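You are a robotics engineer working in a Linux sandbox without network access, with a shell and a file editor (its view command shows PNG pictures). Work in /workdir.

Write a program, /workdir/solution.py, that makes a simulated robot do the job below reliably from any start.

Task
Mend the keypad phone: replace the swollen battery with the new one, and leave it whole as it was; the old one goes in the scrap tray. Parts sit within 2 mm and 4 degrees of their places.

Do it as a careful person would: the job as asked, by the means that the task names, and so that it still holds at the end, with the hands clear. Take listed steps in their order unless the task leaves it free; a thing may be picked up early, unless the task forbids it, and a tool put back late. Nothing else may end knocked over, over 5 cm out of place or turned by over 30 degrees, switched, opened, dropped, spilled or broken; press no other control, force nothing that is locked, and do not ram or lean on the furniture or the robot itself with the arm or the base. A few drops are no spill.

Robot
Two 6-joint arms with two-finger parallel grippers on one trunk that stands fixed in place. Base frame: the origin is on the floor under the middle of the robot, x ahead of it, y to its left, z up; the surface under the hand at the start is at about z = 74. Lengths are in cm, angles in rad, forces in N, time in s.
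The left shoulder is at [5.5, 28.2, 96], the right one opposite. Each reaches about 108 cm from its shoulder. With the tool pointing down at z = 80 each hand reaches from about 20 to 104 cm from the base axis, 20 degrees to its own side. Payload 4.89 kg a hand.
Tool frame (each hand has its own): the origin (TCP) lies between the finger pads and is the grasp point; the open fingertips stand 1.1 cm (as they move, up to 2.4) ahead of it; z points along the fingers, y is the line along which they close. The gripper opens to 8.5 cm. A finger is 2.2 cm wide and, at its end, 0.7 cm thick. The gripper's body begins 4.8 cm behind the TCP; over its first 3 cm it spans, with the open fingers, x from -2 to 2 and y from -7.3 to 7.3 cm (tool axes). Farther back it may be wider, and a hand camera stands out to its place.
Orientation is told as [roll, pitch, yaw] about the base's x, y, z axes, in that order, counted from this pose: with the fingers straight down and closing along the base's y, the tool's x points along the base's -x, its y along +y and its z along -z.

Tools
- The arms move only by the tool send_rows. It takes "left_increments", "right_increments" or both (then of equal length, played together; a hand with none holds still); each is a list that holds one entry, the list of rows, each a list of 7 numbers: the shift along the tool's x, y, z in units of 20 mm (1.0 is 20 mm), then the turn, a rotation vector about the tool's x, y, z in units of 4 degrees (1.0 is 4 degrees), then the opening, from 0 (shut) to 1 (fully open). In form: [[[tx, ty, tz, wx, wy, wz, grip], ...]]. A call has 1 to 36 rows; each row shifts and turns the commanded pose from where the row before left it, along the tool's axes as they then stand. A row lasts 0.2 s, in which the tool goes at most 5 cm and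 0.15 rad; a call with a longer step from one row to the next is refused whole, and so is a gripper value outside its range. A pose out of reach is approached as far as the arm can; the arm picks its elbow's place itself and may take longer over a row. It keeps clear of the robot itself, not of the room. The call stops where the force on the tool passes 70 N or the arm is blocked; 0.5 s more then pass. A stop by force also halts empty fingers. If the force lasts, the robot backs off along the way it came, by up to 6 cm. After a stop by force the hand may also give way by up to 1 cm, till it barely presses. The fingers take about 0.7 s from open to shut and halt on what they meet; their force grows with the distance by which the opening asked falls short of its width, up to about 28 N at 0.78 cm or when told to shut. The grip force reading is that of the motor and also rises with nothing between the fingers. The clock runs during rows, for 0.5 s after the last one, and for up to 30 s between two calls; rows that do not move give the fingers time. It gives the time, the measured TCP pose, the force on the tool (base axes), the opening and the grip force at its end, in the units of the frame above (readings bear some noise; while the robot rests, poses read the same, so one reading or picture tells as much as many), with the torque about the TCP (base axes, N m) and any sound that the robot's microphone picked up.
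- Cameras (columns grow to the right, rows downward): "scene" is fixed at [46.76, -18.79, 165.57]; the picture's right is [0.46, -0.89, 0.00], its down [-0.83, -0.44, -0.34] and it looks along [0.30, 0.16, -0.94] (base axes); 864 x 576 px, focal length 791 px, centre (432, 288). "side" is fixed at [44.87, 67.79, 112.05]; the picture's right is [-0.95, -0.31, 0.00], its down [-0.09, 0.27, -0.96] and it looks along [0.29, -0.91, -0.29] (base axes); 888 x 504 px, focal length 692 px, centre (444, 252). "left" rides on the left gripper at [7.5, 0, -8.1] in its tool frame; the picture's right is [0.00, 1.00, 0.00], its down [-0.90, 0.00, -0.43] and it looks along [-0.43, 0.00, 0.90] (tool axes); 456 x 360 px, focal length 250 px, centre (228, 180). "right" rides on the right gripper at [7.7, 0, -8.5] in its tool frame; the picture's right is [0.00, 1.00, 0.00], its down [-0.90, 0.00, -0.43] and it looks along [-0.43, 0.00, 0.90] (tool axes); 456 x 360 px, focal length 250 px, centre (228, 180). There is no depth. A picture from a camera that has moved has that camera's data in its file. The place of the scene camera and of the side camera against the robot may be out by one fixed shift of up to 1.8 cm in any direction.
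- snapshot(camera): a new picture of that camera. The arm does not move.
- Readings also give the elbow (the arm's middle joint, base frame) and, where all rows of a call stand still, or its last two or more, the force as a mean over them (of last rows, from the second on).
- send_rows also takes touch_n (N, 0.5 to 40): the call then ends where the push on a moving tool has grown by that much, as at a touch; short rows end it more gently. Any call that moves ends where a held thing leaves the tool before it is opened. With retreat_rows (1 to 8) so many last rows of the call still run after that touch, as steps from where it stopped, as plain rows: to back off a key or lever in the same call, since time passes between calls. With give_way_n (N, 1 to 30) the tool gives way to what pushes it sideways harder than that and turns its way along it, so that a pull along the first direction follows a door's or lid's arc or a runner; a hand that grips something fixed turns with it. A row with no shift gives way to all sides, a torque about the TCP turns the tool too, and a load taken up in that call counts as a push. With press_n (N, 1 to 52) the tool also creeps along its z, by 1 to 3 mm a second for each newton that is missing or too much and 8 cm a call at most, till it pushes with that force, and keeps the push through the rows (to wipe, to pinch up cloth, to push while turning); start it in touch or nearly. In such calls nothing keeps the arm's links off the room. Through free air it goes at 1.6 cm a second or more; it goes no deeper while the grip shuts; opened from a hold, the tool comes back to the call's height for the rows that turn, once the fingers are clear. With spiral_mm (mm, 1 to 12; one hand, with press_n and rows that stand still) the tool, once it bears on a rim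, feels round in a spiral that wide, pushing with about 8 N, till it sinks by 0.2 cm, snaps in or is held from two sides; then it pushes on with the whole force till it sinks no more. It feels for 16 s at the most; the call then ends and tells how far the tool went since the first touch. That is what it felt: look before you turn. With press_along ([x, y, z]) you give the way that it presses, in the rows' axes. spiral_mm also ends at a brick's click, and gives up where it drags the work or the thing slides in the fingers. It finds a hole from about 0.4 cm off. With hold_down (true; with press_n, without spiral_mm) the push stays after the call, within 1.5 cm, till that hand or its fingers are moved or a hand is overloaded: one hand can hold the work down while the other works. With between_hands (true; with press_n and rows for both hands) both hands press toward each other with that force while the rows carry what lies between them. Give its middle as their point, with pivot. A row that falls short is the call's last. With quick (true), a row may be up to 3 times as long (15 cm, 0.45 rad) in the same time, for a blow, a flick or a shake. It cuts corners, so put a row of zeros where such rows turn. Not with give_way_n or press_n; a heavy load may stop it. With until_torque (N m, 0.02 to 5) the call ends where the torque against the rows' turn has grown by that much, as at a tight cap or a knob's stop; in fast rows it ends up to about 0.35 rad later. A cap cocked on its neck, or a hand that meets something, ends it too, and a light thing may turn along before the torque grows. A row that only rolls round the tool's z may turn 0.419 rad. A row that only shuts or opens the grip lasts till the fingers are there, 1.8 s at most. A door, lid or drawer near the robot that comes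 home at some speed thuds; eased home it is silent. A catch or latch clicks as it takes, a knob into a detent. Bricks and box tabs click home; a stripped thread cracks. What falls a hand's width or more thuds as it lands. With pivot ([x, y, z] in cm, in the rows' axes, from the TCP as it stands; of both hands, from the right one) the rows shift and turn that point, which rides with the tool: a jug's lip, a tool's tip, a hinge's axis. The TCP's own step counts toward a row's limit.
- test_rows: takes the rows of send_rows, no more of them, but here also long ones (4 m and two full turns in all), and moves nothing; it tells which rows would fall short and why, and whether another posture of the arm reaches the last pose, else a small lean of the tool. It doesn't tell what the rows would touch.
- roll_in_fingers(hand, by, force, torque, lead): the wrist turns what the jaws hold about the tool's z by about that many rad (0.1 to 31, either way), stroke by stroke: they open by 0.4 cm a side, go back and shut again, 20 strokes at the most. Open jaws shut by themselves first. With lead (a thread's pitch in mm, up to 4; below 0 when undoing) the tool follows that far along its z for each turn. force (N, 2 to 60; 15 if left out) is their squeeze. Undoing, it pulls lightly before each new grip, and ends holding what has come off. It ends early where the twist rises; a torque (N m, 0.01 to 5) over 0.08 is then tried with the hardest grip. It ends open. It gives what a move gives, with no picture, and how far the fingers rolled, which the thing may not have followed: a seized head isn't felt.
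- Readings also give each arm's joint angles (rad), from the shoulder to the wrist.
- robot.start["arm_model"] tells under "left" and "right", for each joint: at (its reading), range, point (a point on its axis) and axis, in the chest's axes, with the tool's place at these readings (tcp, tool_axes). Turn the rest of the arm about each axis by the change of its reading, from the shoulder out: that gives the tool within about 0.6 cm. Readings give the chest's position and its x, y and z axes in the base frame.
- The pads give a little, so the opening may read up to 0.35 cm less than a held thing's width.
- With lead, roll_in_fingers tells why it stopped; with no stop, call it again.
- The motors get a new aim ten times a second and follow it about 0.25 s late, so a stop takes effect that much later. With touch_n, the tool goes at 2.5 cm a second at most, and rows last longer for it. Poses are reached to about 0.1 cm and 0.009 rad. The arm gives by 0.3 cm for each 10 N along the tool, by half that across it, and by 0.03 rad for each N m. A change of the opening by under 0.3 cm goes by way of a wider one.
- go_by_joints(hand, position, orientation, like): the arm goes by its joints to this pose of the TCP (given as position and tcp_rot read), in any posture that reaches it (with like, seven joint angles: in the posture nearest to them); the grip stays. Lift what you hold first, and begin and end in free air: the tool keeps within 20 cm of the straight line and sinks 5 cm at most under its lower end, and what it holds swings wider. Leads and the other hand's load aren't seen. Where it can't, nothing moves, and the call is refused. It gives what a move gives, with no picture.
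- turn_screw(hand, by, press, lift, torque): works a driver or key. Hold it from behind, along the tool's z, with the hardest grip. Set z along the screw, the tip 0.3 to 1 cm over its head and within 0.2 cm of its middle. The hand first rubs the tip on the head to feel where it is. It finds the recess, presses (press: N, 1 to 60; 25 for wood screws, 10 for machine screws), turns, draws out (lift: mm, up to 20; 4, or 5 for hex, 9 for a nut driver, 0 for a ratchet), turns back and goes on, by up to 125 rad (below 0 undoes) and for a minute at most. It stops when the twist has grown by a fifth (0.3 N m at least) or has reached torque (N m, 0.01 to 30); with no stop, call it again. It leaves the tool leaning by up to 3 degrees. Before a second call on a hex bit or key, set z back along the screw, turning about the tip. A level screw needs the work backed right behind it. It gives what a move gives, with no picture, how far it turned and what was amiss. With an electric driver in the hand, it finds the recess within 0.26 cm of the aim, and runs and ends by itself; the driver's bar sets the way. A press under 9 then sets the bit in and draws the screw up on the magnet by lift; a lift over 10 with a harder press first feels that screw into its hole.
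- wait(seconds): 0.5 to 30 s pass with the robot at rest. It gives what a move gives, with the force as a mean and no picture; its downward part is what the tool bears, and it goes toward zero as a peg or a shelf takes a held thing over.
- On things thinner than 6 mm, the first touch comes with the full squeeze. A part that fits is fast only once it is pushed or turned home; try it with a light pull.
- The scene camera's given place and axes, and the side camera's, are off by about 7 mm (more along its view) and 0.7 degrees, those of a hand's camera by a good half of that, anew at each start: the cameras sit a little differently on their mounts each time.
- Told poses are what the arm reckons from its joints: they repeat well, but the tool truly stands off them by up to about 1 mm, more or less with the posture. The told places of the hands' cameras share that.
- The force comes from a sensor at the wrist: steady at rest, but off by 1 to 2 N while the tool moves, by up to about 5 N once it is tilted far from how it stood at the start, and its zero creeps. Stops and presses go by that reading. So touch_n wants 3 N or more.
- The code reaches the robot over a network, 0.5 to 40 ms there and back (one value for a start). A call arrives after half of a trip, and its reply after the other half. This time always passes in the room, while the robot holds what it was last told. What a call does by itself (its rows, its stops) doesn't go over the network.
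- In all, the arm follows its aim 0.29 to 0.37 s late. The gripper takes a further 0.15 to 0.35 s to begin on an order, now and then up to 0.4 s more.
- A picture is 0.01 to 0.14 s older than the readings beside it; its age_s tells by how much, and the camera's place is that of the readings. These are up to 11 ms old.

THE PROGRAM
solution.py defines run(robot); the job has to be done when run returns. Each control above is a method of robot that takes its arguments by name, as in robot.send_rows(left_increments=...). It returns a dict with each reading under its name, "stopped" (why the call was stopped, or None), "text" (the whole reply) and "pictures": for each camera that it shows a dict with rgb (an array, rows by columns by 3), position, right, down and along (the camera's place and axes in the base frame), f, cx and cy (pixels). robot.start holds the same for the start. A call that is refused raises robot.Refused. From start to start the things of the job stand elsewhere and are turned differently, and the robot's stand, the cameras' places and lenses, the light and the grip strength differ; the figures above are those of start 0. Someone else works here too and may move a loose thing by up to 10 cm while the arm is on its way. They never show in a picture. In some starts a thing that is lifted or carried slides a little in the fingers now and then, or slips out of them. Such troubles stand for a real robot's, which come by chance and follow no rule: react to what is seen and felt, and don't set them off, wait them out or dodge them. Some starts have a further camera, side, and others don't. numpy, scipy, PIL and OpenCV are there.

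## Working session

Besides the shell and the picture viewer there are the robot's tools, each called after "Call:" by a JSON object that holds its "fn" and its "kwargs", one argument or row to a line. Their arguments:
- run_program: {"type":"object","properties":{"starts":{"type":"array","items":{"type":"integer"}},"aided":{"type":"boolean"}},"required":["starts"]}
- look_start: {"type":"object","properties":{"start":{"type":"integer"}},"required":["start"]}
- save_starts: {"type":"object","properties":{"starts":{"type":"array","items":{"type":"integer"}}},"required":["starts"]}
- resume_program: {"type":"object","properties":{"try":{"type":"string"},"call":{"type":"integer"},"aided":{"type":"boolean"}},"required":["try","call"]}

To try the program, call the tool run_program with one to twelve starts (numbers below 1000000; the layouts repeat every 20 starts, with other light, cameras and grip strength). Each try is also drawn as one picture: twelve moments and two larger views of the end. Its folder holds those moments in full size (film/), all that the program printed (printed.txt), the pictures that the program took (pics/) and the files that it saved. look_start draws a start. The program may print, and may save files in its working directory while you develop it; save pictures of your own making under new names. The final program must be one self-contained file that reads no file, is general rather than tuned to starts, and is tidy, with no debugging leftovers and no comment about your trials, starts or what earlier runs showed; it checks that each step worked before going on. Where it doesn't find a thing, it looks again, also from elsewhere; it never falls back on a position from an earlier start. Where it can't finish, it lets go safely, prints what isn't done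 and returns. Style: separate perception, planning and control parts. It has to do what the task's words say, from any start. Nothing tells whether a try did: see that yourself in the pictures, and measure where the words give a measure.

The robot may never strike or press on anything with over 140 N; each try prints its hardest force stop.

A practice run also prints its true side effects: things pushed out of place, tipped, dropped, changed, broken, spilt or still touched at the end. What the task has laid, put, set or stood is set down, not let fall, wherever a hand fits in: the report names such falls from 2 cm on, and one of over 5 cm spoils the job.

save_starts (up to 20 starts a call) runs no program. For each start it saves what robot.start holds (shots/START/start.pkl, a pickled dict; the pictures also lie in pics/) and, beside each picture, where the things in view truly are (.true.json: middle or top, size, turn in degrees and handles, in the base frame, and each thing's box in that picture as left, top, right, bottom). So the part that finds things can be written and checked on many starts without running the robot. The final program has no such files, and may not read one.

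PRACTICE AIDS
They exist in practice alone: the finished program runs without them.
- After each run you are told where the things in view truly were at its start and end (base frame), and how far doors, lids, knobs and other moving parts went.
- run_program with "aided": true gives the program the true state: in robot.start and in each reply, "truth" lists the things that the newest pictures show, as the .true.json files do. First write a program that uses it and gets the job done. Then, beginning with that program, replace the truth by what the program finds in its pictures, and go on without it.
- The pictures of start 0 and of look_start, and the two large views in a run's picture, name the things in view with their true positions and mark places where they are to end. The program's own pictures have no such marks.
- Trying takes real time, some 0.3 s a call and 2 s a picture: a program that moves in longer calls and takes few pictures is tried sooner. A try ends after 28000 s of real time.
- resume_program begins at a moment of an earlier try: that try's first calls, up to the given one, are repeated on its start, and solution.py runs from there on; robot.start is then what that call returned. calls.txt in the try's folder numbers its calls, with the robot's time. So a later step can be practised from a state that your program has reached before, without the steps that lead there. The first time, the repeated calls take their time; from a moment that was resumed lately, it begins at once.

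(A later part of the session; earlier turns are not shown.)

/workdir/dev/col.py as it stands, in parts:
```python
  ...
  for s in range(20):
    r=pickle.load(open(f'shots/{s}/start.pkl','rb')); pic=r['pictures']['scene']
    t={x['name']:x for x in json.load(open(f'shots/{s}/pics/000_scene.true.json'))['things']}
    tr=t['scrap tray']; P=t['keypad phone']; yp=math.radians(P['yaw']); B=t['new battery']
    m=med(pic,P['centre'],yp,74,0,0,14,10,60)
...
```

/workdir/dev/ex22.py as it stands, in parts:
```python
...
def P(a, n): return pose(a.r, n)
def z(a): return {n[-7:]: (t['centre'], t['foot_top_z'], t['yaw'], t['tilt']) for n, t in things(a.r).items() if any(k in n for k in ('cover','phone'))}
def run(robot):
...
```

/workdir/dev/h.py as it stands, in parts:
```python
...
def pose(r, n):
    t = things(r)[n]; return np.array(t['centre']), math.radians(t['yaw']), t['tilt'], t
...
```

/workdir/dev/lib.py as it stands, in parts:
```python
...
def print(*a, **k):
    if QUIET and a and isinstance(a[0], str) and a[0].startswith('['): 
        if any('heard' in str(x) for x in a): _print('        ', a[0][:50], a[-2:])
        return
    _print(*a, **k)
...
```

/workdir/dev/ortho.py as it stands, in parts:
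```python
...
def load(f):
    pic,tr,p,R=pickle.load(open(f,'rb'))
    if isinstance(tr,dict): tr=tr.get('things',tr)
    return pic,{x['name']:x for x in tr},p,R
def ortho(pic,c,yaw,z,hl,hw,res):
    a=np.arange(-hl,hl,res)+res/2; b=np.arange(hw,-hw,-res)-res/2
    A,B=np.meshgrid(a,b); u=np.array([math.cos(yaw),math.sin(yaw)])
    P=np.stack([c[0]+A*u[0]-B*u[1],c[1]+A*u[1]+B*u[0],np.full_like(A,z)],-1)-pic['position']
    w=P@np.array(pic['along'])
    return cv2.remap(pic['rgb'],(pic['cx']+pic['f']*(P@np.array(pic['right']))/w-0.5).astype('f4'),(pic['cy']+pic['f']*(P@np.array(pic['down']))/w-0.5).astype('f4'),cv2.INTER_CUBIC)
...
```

View /workdir/view/m.png

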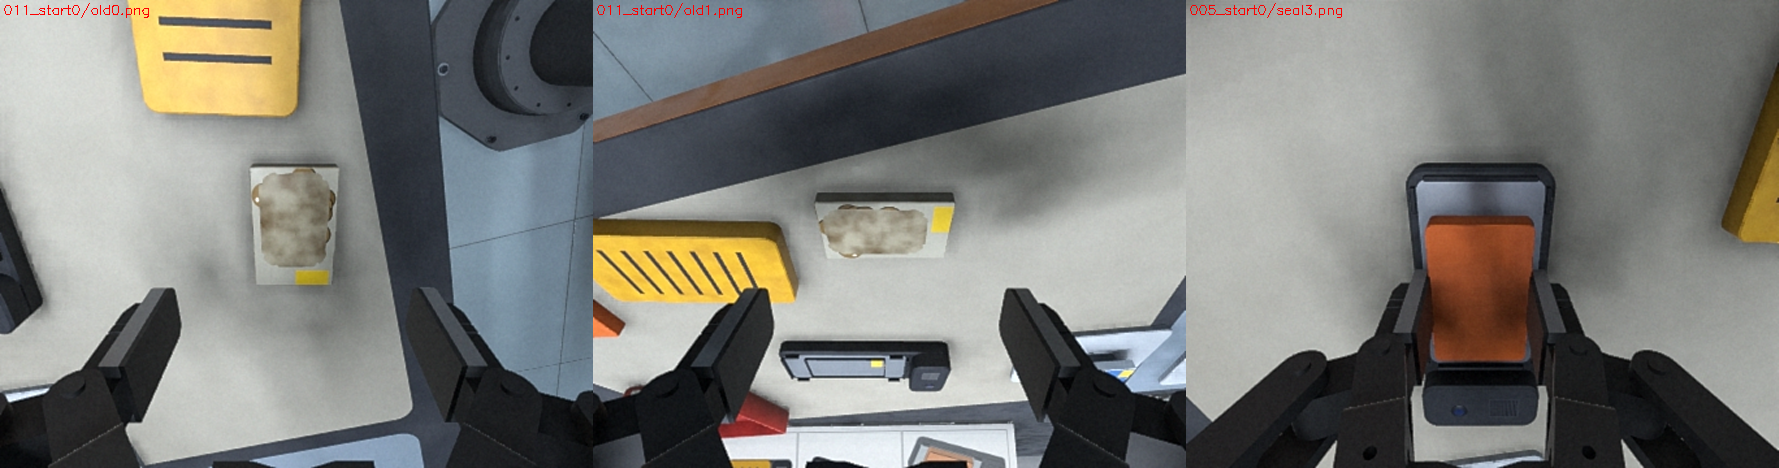

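```bash
mkdir -p /workdir/src; cd /workdir; cat > src/a_geometry.py <<'E'
"""Replace the swollen battery of a keypad phone.

The left hand holds the phone down while the right one pulls the back cover off and lays it
on the mat. The rubber seal comes out with the old battery stuck in it; both are set on the
cover, where the seal is lifted off the battery. The old battery goes to the scrap tray, and
the new battery, the seal and the cover go into the phone in that order.

Lengths are in cm, angles in rad, forces in N.
"""
import math
from collections import namedtuple

import cv2
import numpy as np
from scipy.optimize import least_squares
from scipy.spatial.transform import Rotation

# ======================================================================================
# Geometry
# ======================================================================================

UP = np.array([0.0, 0.0, 1.0])
FINGERS_DOWN = np.diag([-1.0, 1.0, -1.0])
FULLY_OPEN = 8.5
TABLE_HEIGHT = 74.0


def turn(vector):
    return Rotation.from_rotvec(vector).as_matrix()


def turn_vector(matrix):
    return Rotation.from_matrix(matrix).as_rotvec()


def wrap(angle, period=2 * math.pi):
    return (angle + period / 2) % period - period / 2


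class Frame:
    """A rigid pose. `a @ b` chains two poses, `a(points)` maps points out of the frame."""

    def __init__(self, position, axes):
        self.position = np.array(position, float)
        self.axes = np.array(axes, float)

    @classmethod
    def level(cls, x=0.0, y=0.0, z=0.0, yaw=0.0):
        return cls([x, y, z], turn(yaw * UP))

    def __matmul__(self, other):
        return Frame(self(other.position), self.axes @ other.axes)

    def __call__(self, points):
        return np.asarray(points) @ self.axes.T + self.position

    def inverse(self):
        return Frame(-self.axes.T @ self.position, self.axes.T)

    def shifted(self, offset):
        return Frame(self.position + offset, self.axes)

    def at_height(self, z):
        return self.shifted((z - self.z) * UP)

    def levelled(self, z):
        return Frame.level(*self.position[:2], z, self.yaw)

    def distance(self, other):
        """Distance in the plane of the table."""
        return float(np.linalg.norm((self.position - other.position)[:2]))

    @property
    def z(self):
        return float(self.position[2])

    @property
    def yaw(self):
        return math.atan2(self.axes[1, 0], self.axes[0, 0])

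    @property
    def tilt(self):
        return math.acos(min(1.0, abs(self.axes[2, 2])))


def fingertip_reach(opening):
    """How far the fingertips stand ahead of the TCP; the finger links swing on an arc."""
    return math.sqrt(5.715 ** 2 - (opening / 2 - 0.49) ** 2) - 3.245


def box_corners(xs, ys, zs):
    return np.array([[x, y, z] for x in xs for y in ys for z in zs], float)


def finger_hulls(opening):
    """Corner points, in the tool frame, that enclose each finger and its links."""
    tip, inner = fingertip_reach(opening), opening / 2
    hulls = []
    for side in (-1, 1):
        pad = box_corners((-1.3, 1.3), (inner - 0.1, inner + 1.0), (tip + 0.2, tip - 4.0))
        links = box_corners((-2.0, 2.0), (inner - 0.1, 7.5), (tip - 3.6, -4.8))
        hulls += [pad * [1, side, 1], links * [1, side, 1]]
    return hulls


E
cat > src/b_parts.py <<'E'
# ======================================================================================
# The things of the job
#
# A thing's frame lies in the middle of its underside, with x running from the phone's
# head to its foot. The phone's own frame lies under the middle of its battery bay.
# ======================================================================================

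# Points that show (or do not show) a colour; they find a thing roughly.
Patch = namedtuple('Patch', 'points colour present')
# Points along an edge of a face that is `colour`; they place a thing exactly. An edge
# with a wall of the same colour below it is seen at the wall's foot from that side.
Edge = namedtuple('Edge', 'points outward wall colour')
Thing = namedtuple('Thing', 'name size patches edges')

SIDES = {'head': (-1, 0), 'foot': (1, 0), 'left': (0, 1), 'right': (0, -1)}


def area(xs, ys, z, colour, present=True, count=5):
    return Patch(box_corners(np.linspace(*xs, count + 1), np.linspace(*ys, count), [z]),
                 colour, present)


def border(xs, ys, zs, margin, colour, present):
    """A ring of points around a rectangle; a negative margin puts it inside."""
    xs, ys = (xs[0] - margin, xs[1] + margin), (ys[0] - margin, ys[1] + margin)
    points = np.vstack([box_corners(np.linspace(*xs, 9)[1:-1], ys, zs),
                        box_corners(xs, np.linspace(*ys, 7)[1:-1], zs)])
    return Patch(points, colour, present)


def outline(xs, ys, z, colour, wall=0.0, corner=0.2, sides=tuple(SIDES)):
    edges = []
    for side in sides:
        nx, ny = SIDES[side]
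        low, high = ys if nx else xs
        inset = min(corner, (high - low) / 2)
        run = np.linspace(low + inset, high - inset, 1 + int((high - low - 2 * inset) / 0.25))
        points = box_corners([xs[nx > 0]], run, [z]) if nx else box_corners(run, [ys[ny > 0]], [z])
        edges.append(Edge(points, np.array([nx, ny, 0.0]), wall, colour))
    return edges


def span(length):
    return -length / 2, length / 2


def plain_patches(size, colour):
    """Patches for a box that is all of one colour."""
    xs, ys, top = span(size[0]), span(size[1]), size[2]
    return [area(span(size[0] * 0.7), span(size[1] * 0.7), top, colour),
            border(xs, ys, [top], -0.3, colour, True),
            border(xs, ys, [0.0, top], 0.4, colour, False)]


COVER_SIZE = (9.6, 5.4, 1.05)
SEAL_SIZE = (6.3, 4.3, 0.9)
BATTERY_SIZE = (5.6, 3.6, 0.6)
TRAY_SIZE = (13.0, 11.0, 2.4)
TRAY_FLOOR = 0.4
PEDESTAL_HEIGHT = 1.3
BAY_FLOOR = 1.0
BAY_RIM = 0.2
PHONE_TOP = BAY_FLOOR + COVER_SIZE[2]
PHONE_X, PHONE_Y = (-7.6, 4.8), span(5.4)
HEAD_X = (-7.6, -4.8)
CONTACT_X, CONTACT_Y = (-2.78, -2.0), (-1.6, -0.05)


def stripe_edges(z):
    return [edge for x in range(-3, 4)
            for edge in outline((x - 0.12, x + 0.12), span(3.6), z, 'dark')]


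def battery_contact():
    return area((CONTACT_X[0] + 0.2, CONTACT_X[1] - 0.2), (CONTACT_Y[0] + 0.2, CONTACT_Y[1] - 0.2),
                BATTERY_SIZE[2], 'yellow', count=3)


HEAD_PATCH = area((-7.2, -5.2), span(4.4), PHONE_TOP, 'dark')
HEAD_EDGES = outline(HEAD_X, PHONE_Y, PHONE_TOP - 0.1, 'dark', PHONE_TOP - 0.2, 0.8,
                     ('head', 'left', 'right'))

CLOSED_PHONE = Thing(
    'phone', (12.4, 5.4, PHONE_TOP),
    [area(span(7.0), span(4.0), PHONE_TOP, 'yellow'), HEAD_PATCH,
     border(span(9.6), PHONE_Y, [PHONE_TOP], -0.3, 'yellow', True),
     border(span(9.6), PHONE_Y, [BAY_FLOOR, PHONE_TOP], 0.4, 'yellow', False)],
    stripe_edges(PHONE_TOP) + HEAD_EDGES
    + outline(span(9.6), PHONE_Y, PHONE_TOP - 0.1, 'yellow', 0.95, 0.8, ('left', 'right')))

OPEN_PHONE = Thing(
    'phone', (12.4, 5.4, PHONE_TOP),
    [HEAD_PATCH, border(span(9.6), PHONE_Y, [BAY_FLOOR], -0.17, 'dark', True),
     border(PHONE_X, PHONE_Y, [0.0, PHONE_TOP], 0.5, 'dark', False)],
    HEAD_EDGES
    + outline(span(9.6), PHONE_Y, BAY_FLOOR - 0.1, 'dark', 0.8, 0.8, ('foot', 'left', 'right'))
    + outline(span(8.9), span(4.7), BAY_FLOOR, 'light', 0.0, 1.2, ('head', 'left', 'right')))

COVER = Thing(
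    'back cover', COVER_SIZE, plain_patches(COVER_SIZE, 'yellow'),
    stripe_edges(COVER_SIZE[2])
    + outline(span(9.6), span(5.4), COVER_SIZE[2] - 0.1, 'yellow', 0.95, 0.8))

SEAL = Thing(
    'seal', SEAL_SIZE, plain_patches(SEAL_SIZE, 'orange'),
    outline(span(6.3), span(4.3), SEAL_SIZE[2], 'orange', SEAL_SIZE[2], 0.6))

NEW_BATTERY = Thing(
    'new battery', BATTERY_SIZE,
    [battery_contact(), border(span(5.6), span(3.6), [0.6], -0.3, 'blue', True),
     border(span(5.6), span(3.6), [0.6], 0.4, 'blue', False)],
    outline(span(5.52), span(3.52), 0.6, 'blue')
    + outline(CONTACT_X, CONTACT_Y, 0.6, 'yellow'))

OLD_BATTERY = Thing(
    'old battery', BATTERY_SIZE,
    [battery_contact(), area((-1.4, 2.0), span(2.0), 0.6, 'stain'),
     area((-2.6, -2.2), (0.3, 1.5), 0.6, 'grey', count=3),
     area((-1.7, 2.4), span(2.8), 0.6, 'grey')],
    outline(CONTACT_X, CONTACT_Y, 0.6, 'yellow'))

TRAY = Thing(
    'scrap tray', TRAY_SIZE, plain_patches(TRAY_SIZE, 'red'),
    outline(span(13.0), span(11.0), TRAY_SIZE[2], 'red', TRAY_SIZE[2], 1.2))


E
cat > src/c_perception.py <<'E'
# ======================================================================================
# Perception
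# ======================================================================================

# How each colour stands out from its surroundings, as weights on red, green and blue.
CONTRAST = {
    'dark': (-0.33, -0.33, -0.33), 'light': (0.33, 0.33, 0.33), 'yellow': (0.5, 0.5, -1.0),
    'orange': (1.0, -1.0, 0.0), 'red': (1.0, -1.0, 0.0), 'blue': (-1.0, 0.0, 1.0),
}
MATCH_NEEDED = 0.78


def ramp(values, low, high):
    return np.clip((values - low) / (high - low), 0.0, 1.0)


class View:
    """A picture, the camera that took it, and which of its pixels are blocked."""

    def __init__(self, picture, mount_error=np.zeros(6)):
        self.rgb = picture['rgb'].astype(np.float32)
        self.focal = picture['f']
        self.centre = np.array([picture['cx'], picture['cy']]) - 0.5
        axes = np.column_stack([picture['right'], picture['down'], picture['along']])
        self.told = Frame(picture['position'], Rotation.from_matrix(axes).as_matrix())
        self.clear = np.ones(self.rgb.shape[:2], np.float32)
        self.remount(mount_error)
        self.balance(np.full(3, np.percentile(self.rgb, 70)))

    def remount(self, error):
        self.camera = self.told @ Frame(error[:3], turn(error[3:]))

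    def project(self, points):
        local = (points - self.camera.position) @ self.camera.axes
        return self.centre + self.focal * local[..., :2] / np.maximum(local[..., 2:], 0.5)

    def sample(self, image, points):
        """The image's values at points of the room; 0 for those outside of the picture."""
        pixels = self.project(points).astype(np.float32)
        rows = pixels.reshape(-1, pixels.shape[-2], 2)
        values = [cv2.remap(image, chunk, None, cv2.INTER_LINEAR)
                  for chunk in np.array_split(rows, 1 + len(rows) // 30000)]
        return np.concatenate(values).reshape(pixels.shape[:-1] + image.shape[2:])

    def block(self, points):
        """Ignore whatever lies behind the convex body with these corners."""
        hull = cv2.convexHull(np.round(self.project(points)).astype(np.int32))
        cv2.fillConvexPoly(self.clear, hull, 0.0)

    def balance(self, mat_colour):
        """Scale the colours so that the mat is a neutral 1, and sort the pixels by colour."""
        self.image = (self.rgb / mat_colour).astype(np.float32)
        smooth = cv2.GaussianBlur(self.image, (0, 0), 0.7)
        hue, saturation, value = cv2.split(cv2.cvtColor(smooth, cv2.COLOR_RGB2HSV))

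        def tint(middle, width, least):
            near = 1 - ramp(np.abs(wrap(hue - middle, 360)), width, width + 5)
            return near * ramp(saturation, least, least + 0.1) * ramp(value, 0.15, 0.25)

        self.colours = {
            'yellow': tint(47, 14, 0.3), 'orange': tint(18, 8, 0.35), 'red': tint(356, 10, 0.2),
            'blue': tint(215, 18, 0.3), 'stain': tint(42, 25, 0.0) * (1 - ramp(saturation, 0.4, 0.5)),
            'dark': 1 - ramp(value, 0.5, 0.62),
            'grey': (1 - ramp(saturation, 0.3, 0.4)) * ramp(value, 0.3, 0.4),
        }


class Mat:
    """The work mat as a fixed camera sees it: its outline and its free area."""

    CELL = 0.25
    GRID = np.stack(np.meshgrid(np.arange(25.0, 105.0, CELL), np.arange(-55.0, 55.0, CELL),
                                [TABLE_HEIGHT], indexing='ij'), -1)[:, :, 0]

    def __init__(self, free):
        self.free = free
        cells = self.GRID[free][:, :2].astype(np.float32)
        self.corners = cv2.boxPoints(cv2.minAreaRect(cells))
        self.shift = np.zeros(2)

    @classmethod
    def find(cls, view):
        """The mat is the warmest of the large, plain, light areas of the table."""
        plan = cv2.GaussianBlur(view.sample(view.image, cls.GRID), (0, 0), 1.0) + 0.02
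        logs = np.log(plan)
        light = logs.mean(axis=2)
        warmth = cv2.GaussianBlur(logs[..., 0] - logs[..., 2], (0, 0), 1.0)
        slope = np.hypot(*np.gradient(light)) + np.hypot(*np.gradient(warmth))
        plain = (slope < 0.03) & (light > -0.7) & (np.abs(warmth) < 0.3)
        count, labels, stats, _ = cv2.connectedComponentsWithStats(plain.astype(np.uint8), connectivity=4)
        large = [k for k in range(1, count) if stats[k, 4] * cls.CELL ** 2 > 450]
        if not large:
            return None
        best = max(large, key=lambda k: np.median(warmth[labels == k]))
        free = cv2.morphologyEx((labels == best).astype(np.uint8), cv2.MORPH_CLOSE, np.ones((3, 3)))
        return cls(free > 0)

    def points(self, spacing, margin=0.0):
        """A grid of points over the mat."""
        low, high = self.corners.min(axis=0) - margin, self.corners.max(axis=0) + margin
        xs, ys = (np.arange(a, b, spacing) for a, b in zip(low + self.shift, high + self.shift))
        return box_corners(xs, ys, [TABLE_HEIGHT])

    def colour_in(self, view):
        """The mat's colour in a picture, or None where too little of it shows."""
        points = self.points(0.5, -1.0)
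        colours = view.sample(view.rgb, points)[view.sample(view.clear, points) > 0.99]
        colours = colours[np.ptp(colours, axis=1) < 0.15 * colours.max(axis=1)]
        if len(colours) < 100:
            return None
        bright = colours.sum(axis=1)
        return np.median(colours[bright >= np.percentile(bright, 40)], axis=0)


def match_scores(thing, view, poses):
    """How well the thing's colours fit the picture at each pose (rows of x, y, z, yaw)."""
    cos, sin = np.cos(poses[:, 3:]), np.sin(poses[:, 3:])
    total = weight = shown = 0.0
    for patch in thing.patches:
        x, y, z = patch.points.T
        points = poses[:, None, :3] + np.stack([cos * x - sin * y, sin * x + cos * y, 0 * cos + z], -1)
        colour = view.colours[patch.colour]
        agree = view.sample((colour if patch.present else 1 - colour) * view.clear, points)
        seen = view.sample(view.clear, points).mean(axis=1)
        total = total + agree.mean(axis=1)
        weight = weight + seen
        shown = shown + seen * patch.present
    enough = shown > 0.3 * sum(patch.present for patch in thing.patches)
    return enough * total / (weight + 0.1)


def match(thing, view, starts):
    """Improve the best of the starting poses by a narrowing random search."""
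    random = np.random.default_rng(0)
    poses = starts
    for spread in (0.5, 0.3, 0.2, 0.1, 0.05):
        best = poses[np.argsort(-match_scores(thing, view, poses))[:12]]
        steps = random.normal(size=(12 * 50, 4)) * spread * [1, 1, 0, 1.5 / thing.size[0]]
        poses = np.vstack([best, np.resize(best, steps.shape) + steps])
    scores = match_scores(thing, view, poses)
    return Frame.level(*poses[np.argmax(scores)]), float(scores.max())


def poses_anywhere(thing, view, places, height):
    """Starting poses that put the thing's first patch on each place that has its colour."""
    anchor = thing.patches[0].points.mean(axis=0)
    places = places * [1, 1, 0] + (height + anchor[2]) * UP
    places = places[view.sample(view.colours[thing.patches[0].colour] * view.clear, places) > 0.5]
    places = places[::1 + len(places) // 500]
    poses = [np.column_stack([places - turn(yaw * UP) @ anchor, np.full(len(places), yaw)])
             for yaw in np.arange(-math.pi, math.pi, math.pi / 15)]
    return np.vstack(poses)


def edge_points(thing, view, pose):
    """The thing's edge points as this camera sees them: points, outward ways, colours."""
    eye = pose.inverse()(view.camera.position)
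    points, outward, colours = [], [], []
    for edge in thing.edges:
        wall_shows = (eye - edge.points[0]) @ edge.outward > 0
        points.append(edge.points - wall_shows * edge.wall * UP)
        outward += [edge.outward] * len(edge.points)
        colours += [CONTRAST[edge.colour]] * len(edge.points)
    return np.vstack(points), np.array(outward), np.array(colours)


Sighting = namedtuple('Sighting', 'view points pixels normals possible')


def sight_edges(thing, view, pose, reach):
    """Find each edge point in the picture, within `reach` of where the pose puts it."""
    points, outward, colours = edge_points(thing, view, pose)
    step = 0.025
    offsets = np.arange(-reach, reach + step / 2, step)
    lines = pose(points[:, None] + outward[:, None] * offsets[:, None])
    rise = 0.0
    for side in (-1, 1):
        strip = view.sample(view.image, lines + side * 0.06 * (outward @ pose.axes.T)[:, None])
        rise = rise - side * np.einsum('nkc,nc->nk', strip, colours)
    rise = cv2.GaussianBlur(rise, (0, 1), 1.5, sigmaY=0.01)
    visible = view.sample(view.clear, lines[:, len(offsets) // 4:-(len(offsets) // 4)]).min(axis=1) > 0.99
    peak = np.argmax(rise, axis=1)
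    rows = np.flatnonzero(visible & (peak > 0) & (peak < len(offsets) - 1) & (rise.max(axis=1) > 0.05))
    before, top, after = (rise[rows, peak[rows] + k] for k in (-1, 0, 1))
    found = offsets[peak[rows]] + step * 0.5 * (before - after) / (before - 2 * top + after - 1e-9)
    points, outward = points[rows], outward[rows]
    pixels = view.project(pose(points + outward * found[:, None]))
    along = view.project(pose(points + 0.1 * np.cross(UP, outward))) - view.project(pose(points))
    normals = along[:, ::-1] * [1, -1] / np.linalg.norm(along, axis=1, keepdims=True)
    return Sighting(view, points, pixels, normals, int(visible.sum()))


def edge_misses(sightings, pose):
    """The distance in pixels from each sighted edge point to where the pose puts it."""
    return np.concatenate([((s.view.project(pose(s.points)) - s.pixels) * s.normals).sum(axis=1)
                           for s in sightings])


# How far a fit may be expected to move a pose: shifts along, then turns about, its axes.
SLIDING = np.array([1.0, 1.0, 0.0, 0.0, 0.0, 0.3])
TUMBLING = np.array([1.0, 1.0, 1.0, 0.3, 0.3, 0.3])
MOUNT_PLAY = np.array([0.3, 0.3, 0.5, 0.01, 0.01, 0.01])

Fit = namedtuple('Fit', 'pose quality mount_error')


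def fit_edges(thing, views, pose, freedom=SLIDING, calibrate=False):
    """Fit the thing's pose to its edges and, if asked, the camera's mounting error too.

    The quality is the share of the visible edge points that lie where the fit puts them.
    """
    def apply(values):
        if calibrate:
            for view in views:
                view.remount(values[6:] * MOUNT_PLAY)
        change = values[:6] * freedom
        return pose @ Frame(change[:3], turn(change[3:]))

    values = np.zeros(12 if calibrate else 6)
    for reach, tolerance in ((0.45, 2.0), (0.3, 1.0), (0.2, 0.5), (0.2, 0.5)):
        sightings = [sight_edges(thing, view, apply(values), reach) for view in views]
        values = least_squares(lambda v: np.concatenate([edge_misses(sightings, apply(v)), 0.3 * v]),
                               values, loss='cauchy', f_scale=tolerance, max_nfev=12).x
    fitted = apply(values)
    hits = np.sum(np.abs(edge_misses(sightings, fitted)) < 1.2)
    quality = hits / max(10, sum(s.possible for s in sightings))
    return Fit(fitted, quality, values[6:] * MOUNT_PLAY if calibrate else None)


E
cat > dev/P.py <<'E'
import glob, pickle, json, time
exec(''.join(open(f).read() for f in sorted(glob.glob('/workdir/src/[abc]_*.py'))))
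np.set_printoptions(precision=3, suppress=True, linewidth=200)
def tpose(x, dx=0):
    return Frame.level(*x['centre'][:2], x['foot_top_z'][0], math.radians(x['yaw']))@Frame.level(dx)
def err(p, q, per=360):
    d = q.inverse()(p.position)
    return f"({d[0]:+.2f},{d[1]:+.2f},{d[2]:+.2f}) {wrap(math.degrees(p.yaw-q.yaw),per):+.1f}"
def draw(view, thing, pose, sc=3, im=None):
    if im is None: im = cv2.resize(np.clip(view.rgb[...,::-1]*(0.6+0.4*view.clear[...,None]),0,255).astype('u1'), None, fx=sc, fy=sc, interpolation=cv2.INTER_CUBIC)
    pts,_,_ = edge_points(thing, view, pose)
    for u in view.project(pose(pts)): cv2.circle(im, tuple(np.round((u+0.5)*sc-0.5).astype(int).tolist()), 1, (0,255,0), -1)
    return im
E
cat > dev/t1.py <<'E'
exec(open('dev/P.py').read())
ims=[]
for s in range(20):
    r=pickle.load(open(f'shots/{s}/start.pkl','rb')); v=View(r['pictures']['scene'])
    t={x['name']:x for x in json.load(open(f'shots/{s}/pics/000_scene.true.json'))['things']}
    t0=time.time(); m=Mat.find(v)
    if m is None: print(s,'no mat'); continue
    v.balance(m.colour_in(v)); o=f"{s} mat {np.round(m.corners.min(0))} {np.round(np.ptp(m.corners,axis=0))}"
    for th,n,h,dx,per in ((CLOSED_PHONE,'keypad phone',74,1.4,360),(NEW_BATTERY,'new battery',75.3,0,360),(TRAY,'scrap tray',74,0,90)):
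        st=poses_anywhere(th,v,m.points(0.3,1),h)
        if not len(st): o+=' | none'; continue
        p,sc=match(th,v,st); o+=f" | {sc:.2f} {err(p,tpose(t[n],dx),per)}"
    print(o, f'{time.time()-t0:.1f}s')
    pl=np.clip(v.sample(v.rgb,Mat.GRID),0,255).astype('u1')[...,::-1].copy(); pl[m.free,1]=255
    ims.append(pl[::-1,::-1])
cv2.imwrite('view/m.png',np.vstack([np.hstack(ims[i:i+4]) for i in range(0,len(ims)//4*4,4)]))
E
python3 dev/t1.py
```

```text
0 mat [ 53. -35.] [35. 47.] | 0.95 (+0.46,+0.46,+0.00) -1.4 | 0.90 (+0.49,+0.62,+0.00) +0.2 | 0.93 (+1.06,-0.16,+0.00) -0.6 0.4s
1 mat [ 47. -30.] [34. 47.] | 0.91 (+0.63,-0.94,+0.00) -0.2 | 0.66 (+12.07,+5.73,+0.00) +136.4 | 0.89 (+0.98,-0.82,+0.00) -0.0 0.4s
2 mat [ 53. -19.] [34. 46.] | 0.91 (+0.07,+0.44,+0.00) -1.1 | 0.87 (+0.01,+0.36,+0.00) +2.8 | 0.89 (+0.31,+0.16,+0.00) +0.6 0.4s
3 mat [ 48. -29.] [35. 47.] | 0.95 (-1.00,-0.08,+0.00) -0.0 | 0.91 (-0.91,+0.72,+0.00) +1.4 | 0.93 (-0.51,+0.06,+0.00) -0.4 0.4s
4 mat [ 54. -36.] [35. 47.] | 0.92 (+1.30,+1.98,+0.00) +0.8 | 0.83 (+0.12,+1.85,+0.00) +3.4 | 0.88 (+1.12,+2.03,+0.00) +1.0 0.4s
5 mat [ 52. -29.] [34. 46.] | 0.95 (-0.33,-0.26,+0.00) -1.7 | 0.92 (-0.40,-0.01,+0.00) +1.8 | 0.93 (+0.23,-0.31,+0.00) -0.5 0.4s
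6 mat [ 39. -24.] [34. 46.] | 0.94 (-1.14,+0.39,+0.00) -0.3 | 0.91 (-1.25,+0.36,+0.00) +0.5 | 0.91 (-0.03,+0.95,+0.00) -0.6 0.4s
7 mat [ 53. -21.] [35. 47.] | 0.94 (+0.33,+1.47,+0.00) -0.3 | 0.88 (+0.15,+1.46,+0.00) +0.1 | 0.89 (+1.25,+1.03,+0.00) -0.5 0.4s
8 mat [ 49. -12.] [34. 46.] | 0.92 (-0.98,+2.11,+0.00) -0.3 | 0.66 (+10.40,+3.79,+0.00) +157.5 | 0.88 (-2.39,+1.16,+0.00) -0.4 0.4s
9 mat [ 53. -13.] [35. 47.] | 0.94 (-1.30,+0.53,+0.00) -1.1 | 0.87 (-1.44,+0.46,+0.00) +2.4 | 0.89 (+1.24,-0.00,+0.00) +0.8 0.4s
10 mat [ 37. -35.] [35. 47.] | 0.94 (+0.17,-0.97,+0.00) -0.8 | 0.93 (+0.05,-1.12,+0.00) +2.5 | 0.89 (+0.17,-0.71,+0.00) +0.4 0.4s
11 mat [ 44. -15.] [34. 46.] | 0.93 (+0.67,+1.19,+0.00) -0.4 | 0.86 (+0.49,+1.43,+0.00) -0.0 | 0.89 (+0.55,+1.33,+0.00) -0.4 0.4s
12 mat [ 42. -27.] [34. 47.] | 0.94 (-1.93,-1.66,+0.00) -0.3 | 0.89 (-1.78,-2.34,+0.00) +1.5 | 0.91 (+1.51,-2.36,+0.00) +0.2 0.4s
13 mat [ 54. -24.] [35. 47.] | 0.91 (-1.08,+1.45,+0.00) +0.1 | 0.87 (-1.79,+0.85,+0.00) -1.4 | 0.88 (-0.58,+1.67,+0.00) -0.3 0.4s
14 mat [ 53. -18.] [35. 47.] | 0.93 (-1.79,-0.82,+0.00) +2.1 | 0.91 (-1.70,+0.04,+0.00) +1.8 | 0.89 (-1.67,+0.46,+0.00) +0.3 0.4s
15 mat [ 36. -28.] [35. 47.] | 0.95 (+0.76,-1.44,+0.00) -1.0 | 0.91 (-0.78,-1.27,+0.00) +1.3 | 0.93 (-0.94,-1.63,+0.00) -0.7 0.4s
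16 mat [ 52. -29.] [34. 47.] | 0.93 (-0.71,-0.58,+0.00) +0.2 | 0.89 (-0.98,+0.48,+0.00) +1.6 | 0.88 (-0.49,-0.22,+0.00) -0.1 0.4s
17 mat [ 38. -26.] [35. 48.] | 0.92 (+0.59,+0.31,+0.00) -0.4 | 0.90 (-0.01,+1.01,+0.00) -0.2 | 0.83 (+1.34,+0.77,+0.00) -0.1 0.4s
18 mat [ 47. -23.] [34. 46.] | 0.89 (-1.11,-1.24,+0.00) -0.8 | 0.65 (+10.10,+6.01,+0.00) +125.0 | 0.91 (-1.86,-0.46,+0.00) +0.0 0.3s
19 mat [ 44. -35.] [34. 46.] | 0.95 (+0.21,+1.27,+0.00) -0.2 | 0.92 (+0.76,+1.01,+0.00) +0.8 | 0.91 (+1.38,+0.34,+0.00) -0.3 0.3s
```

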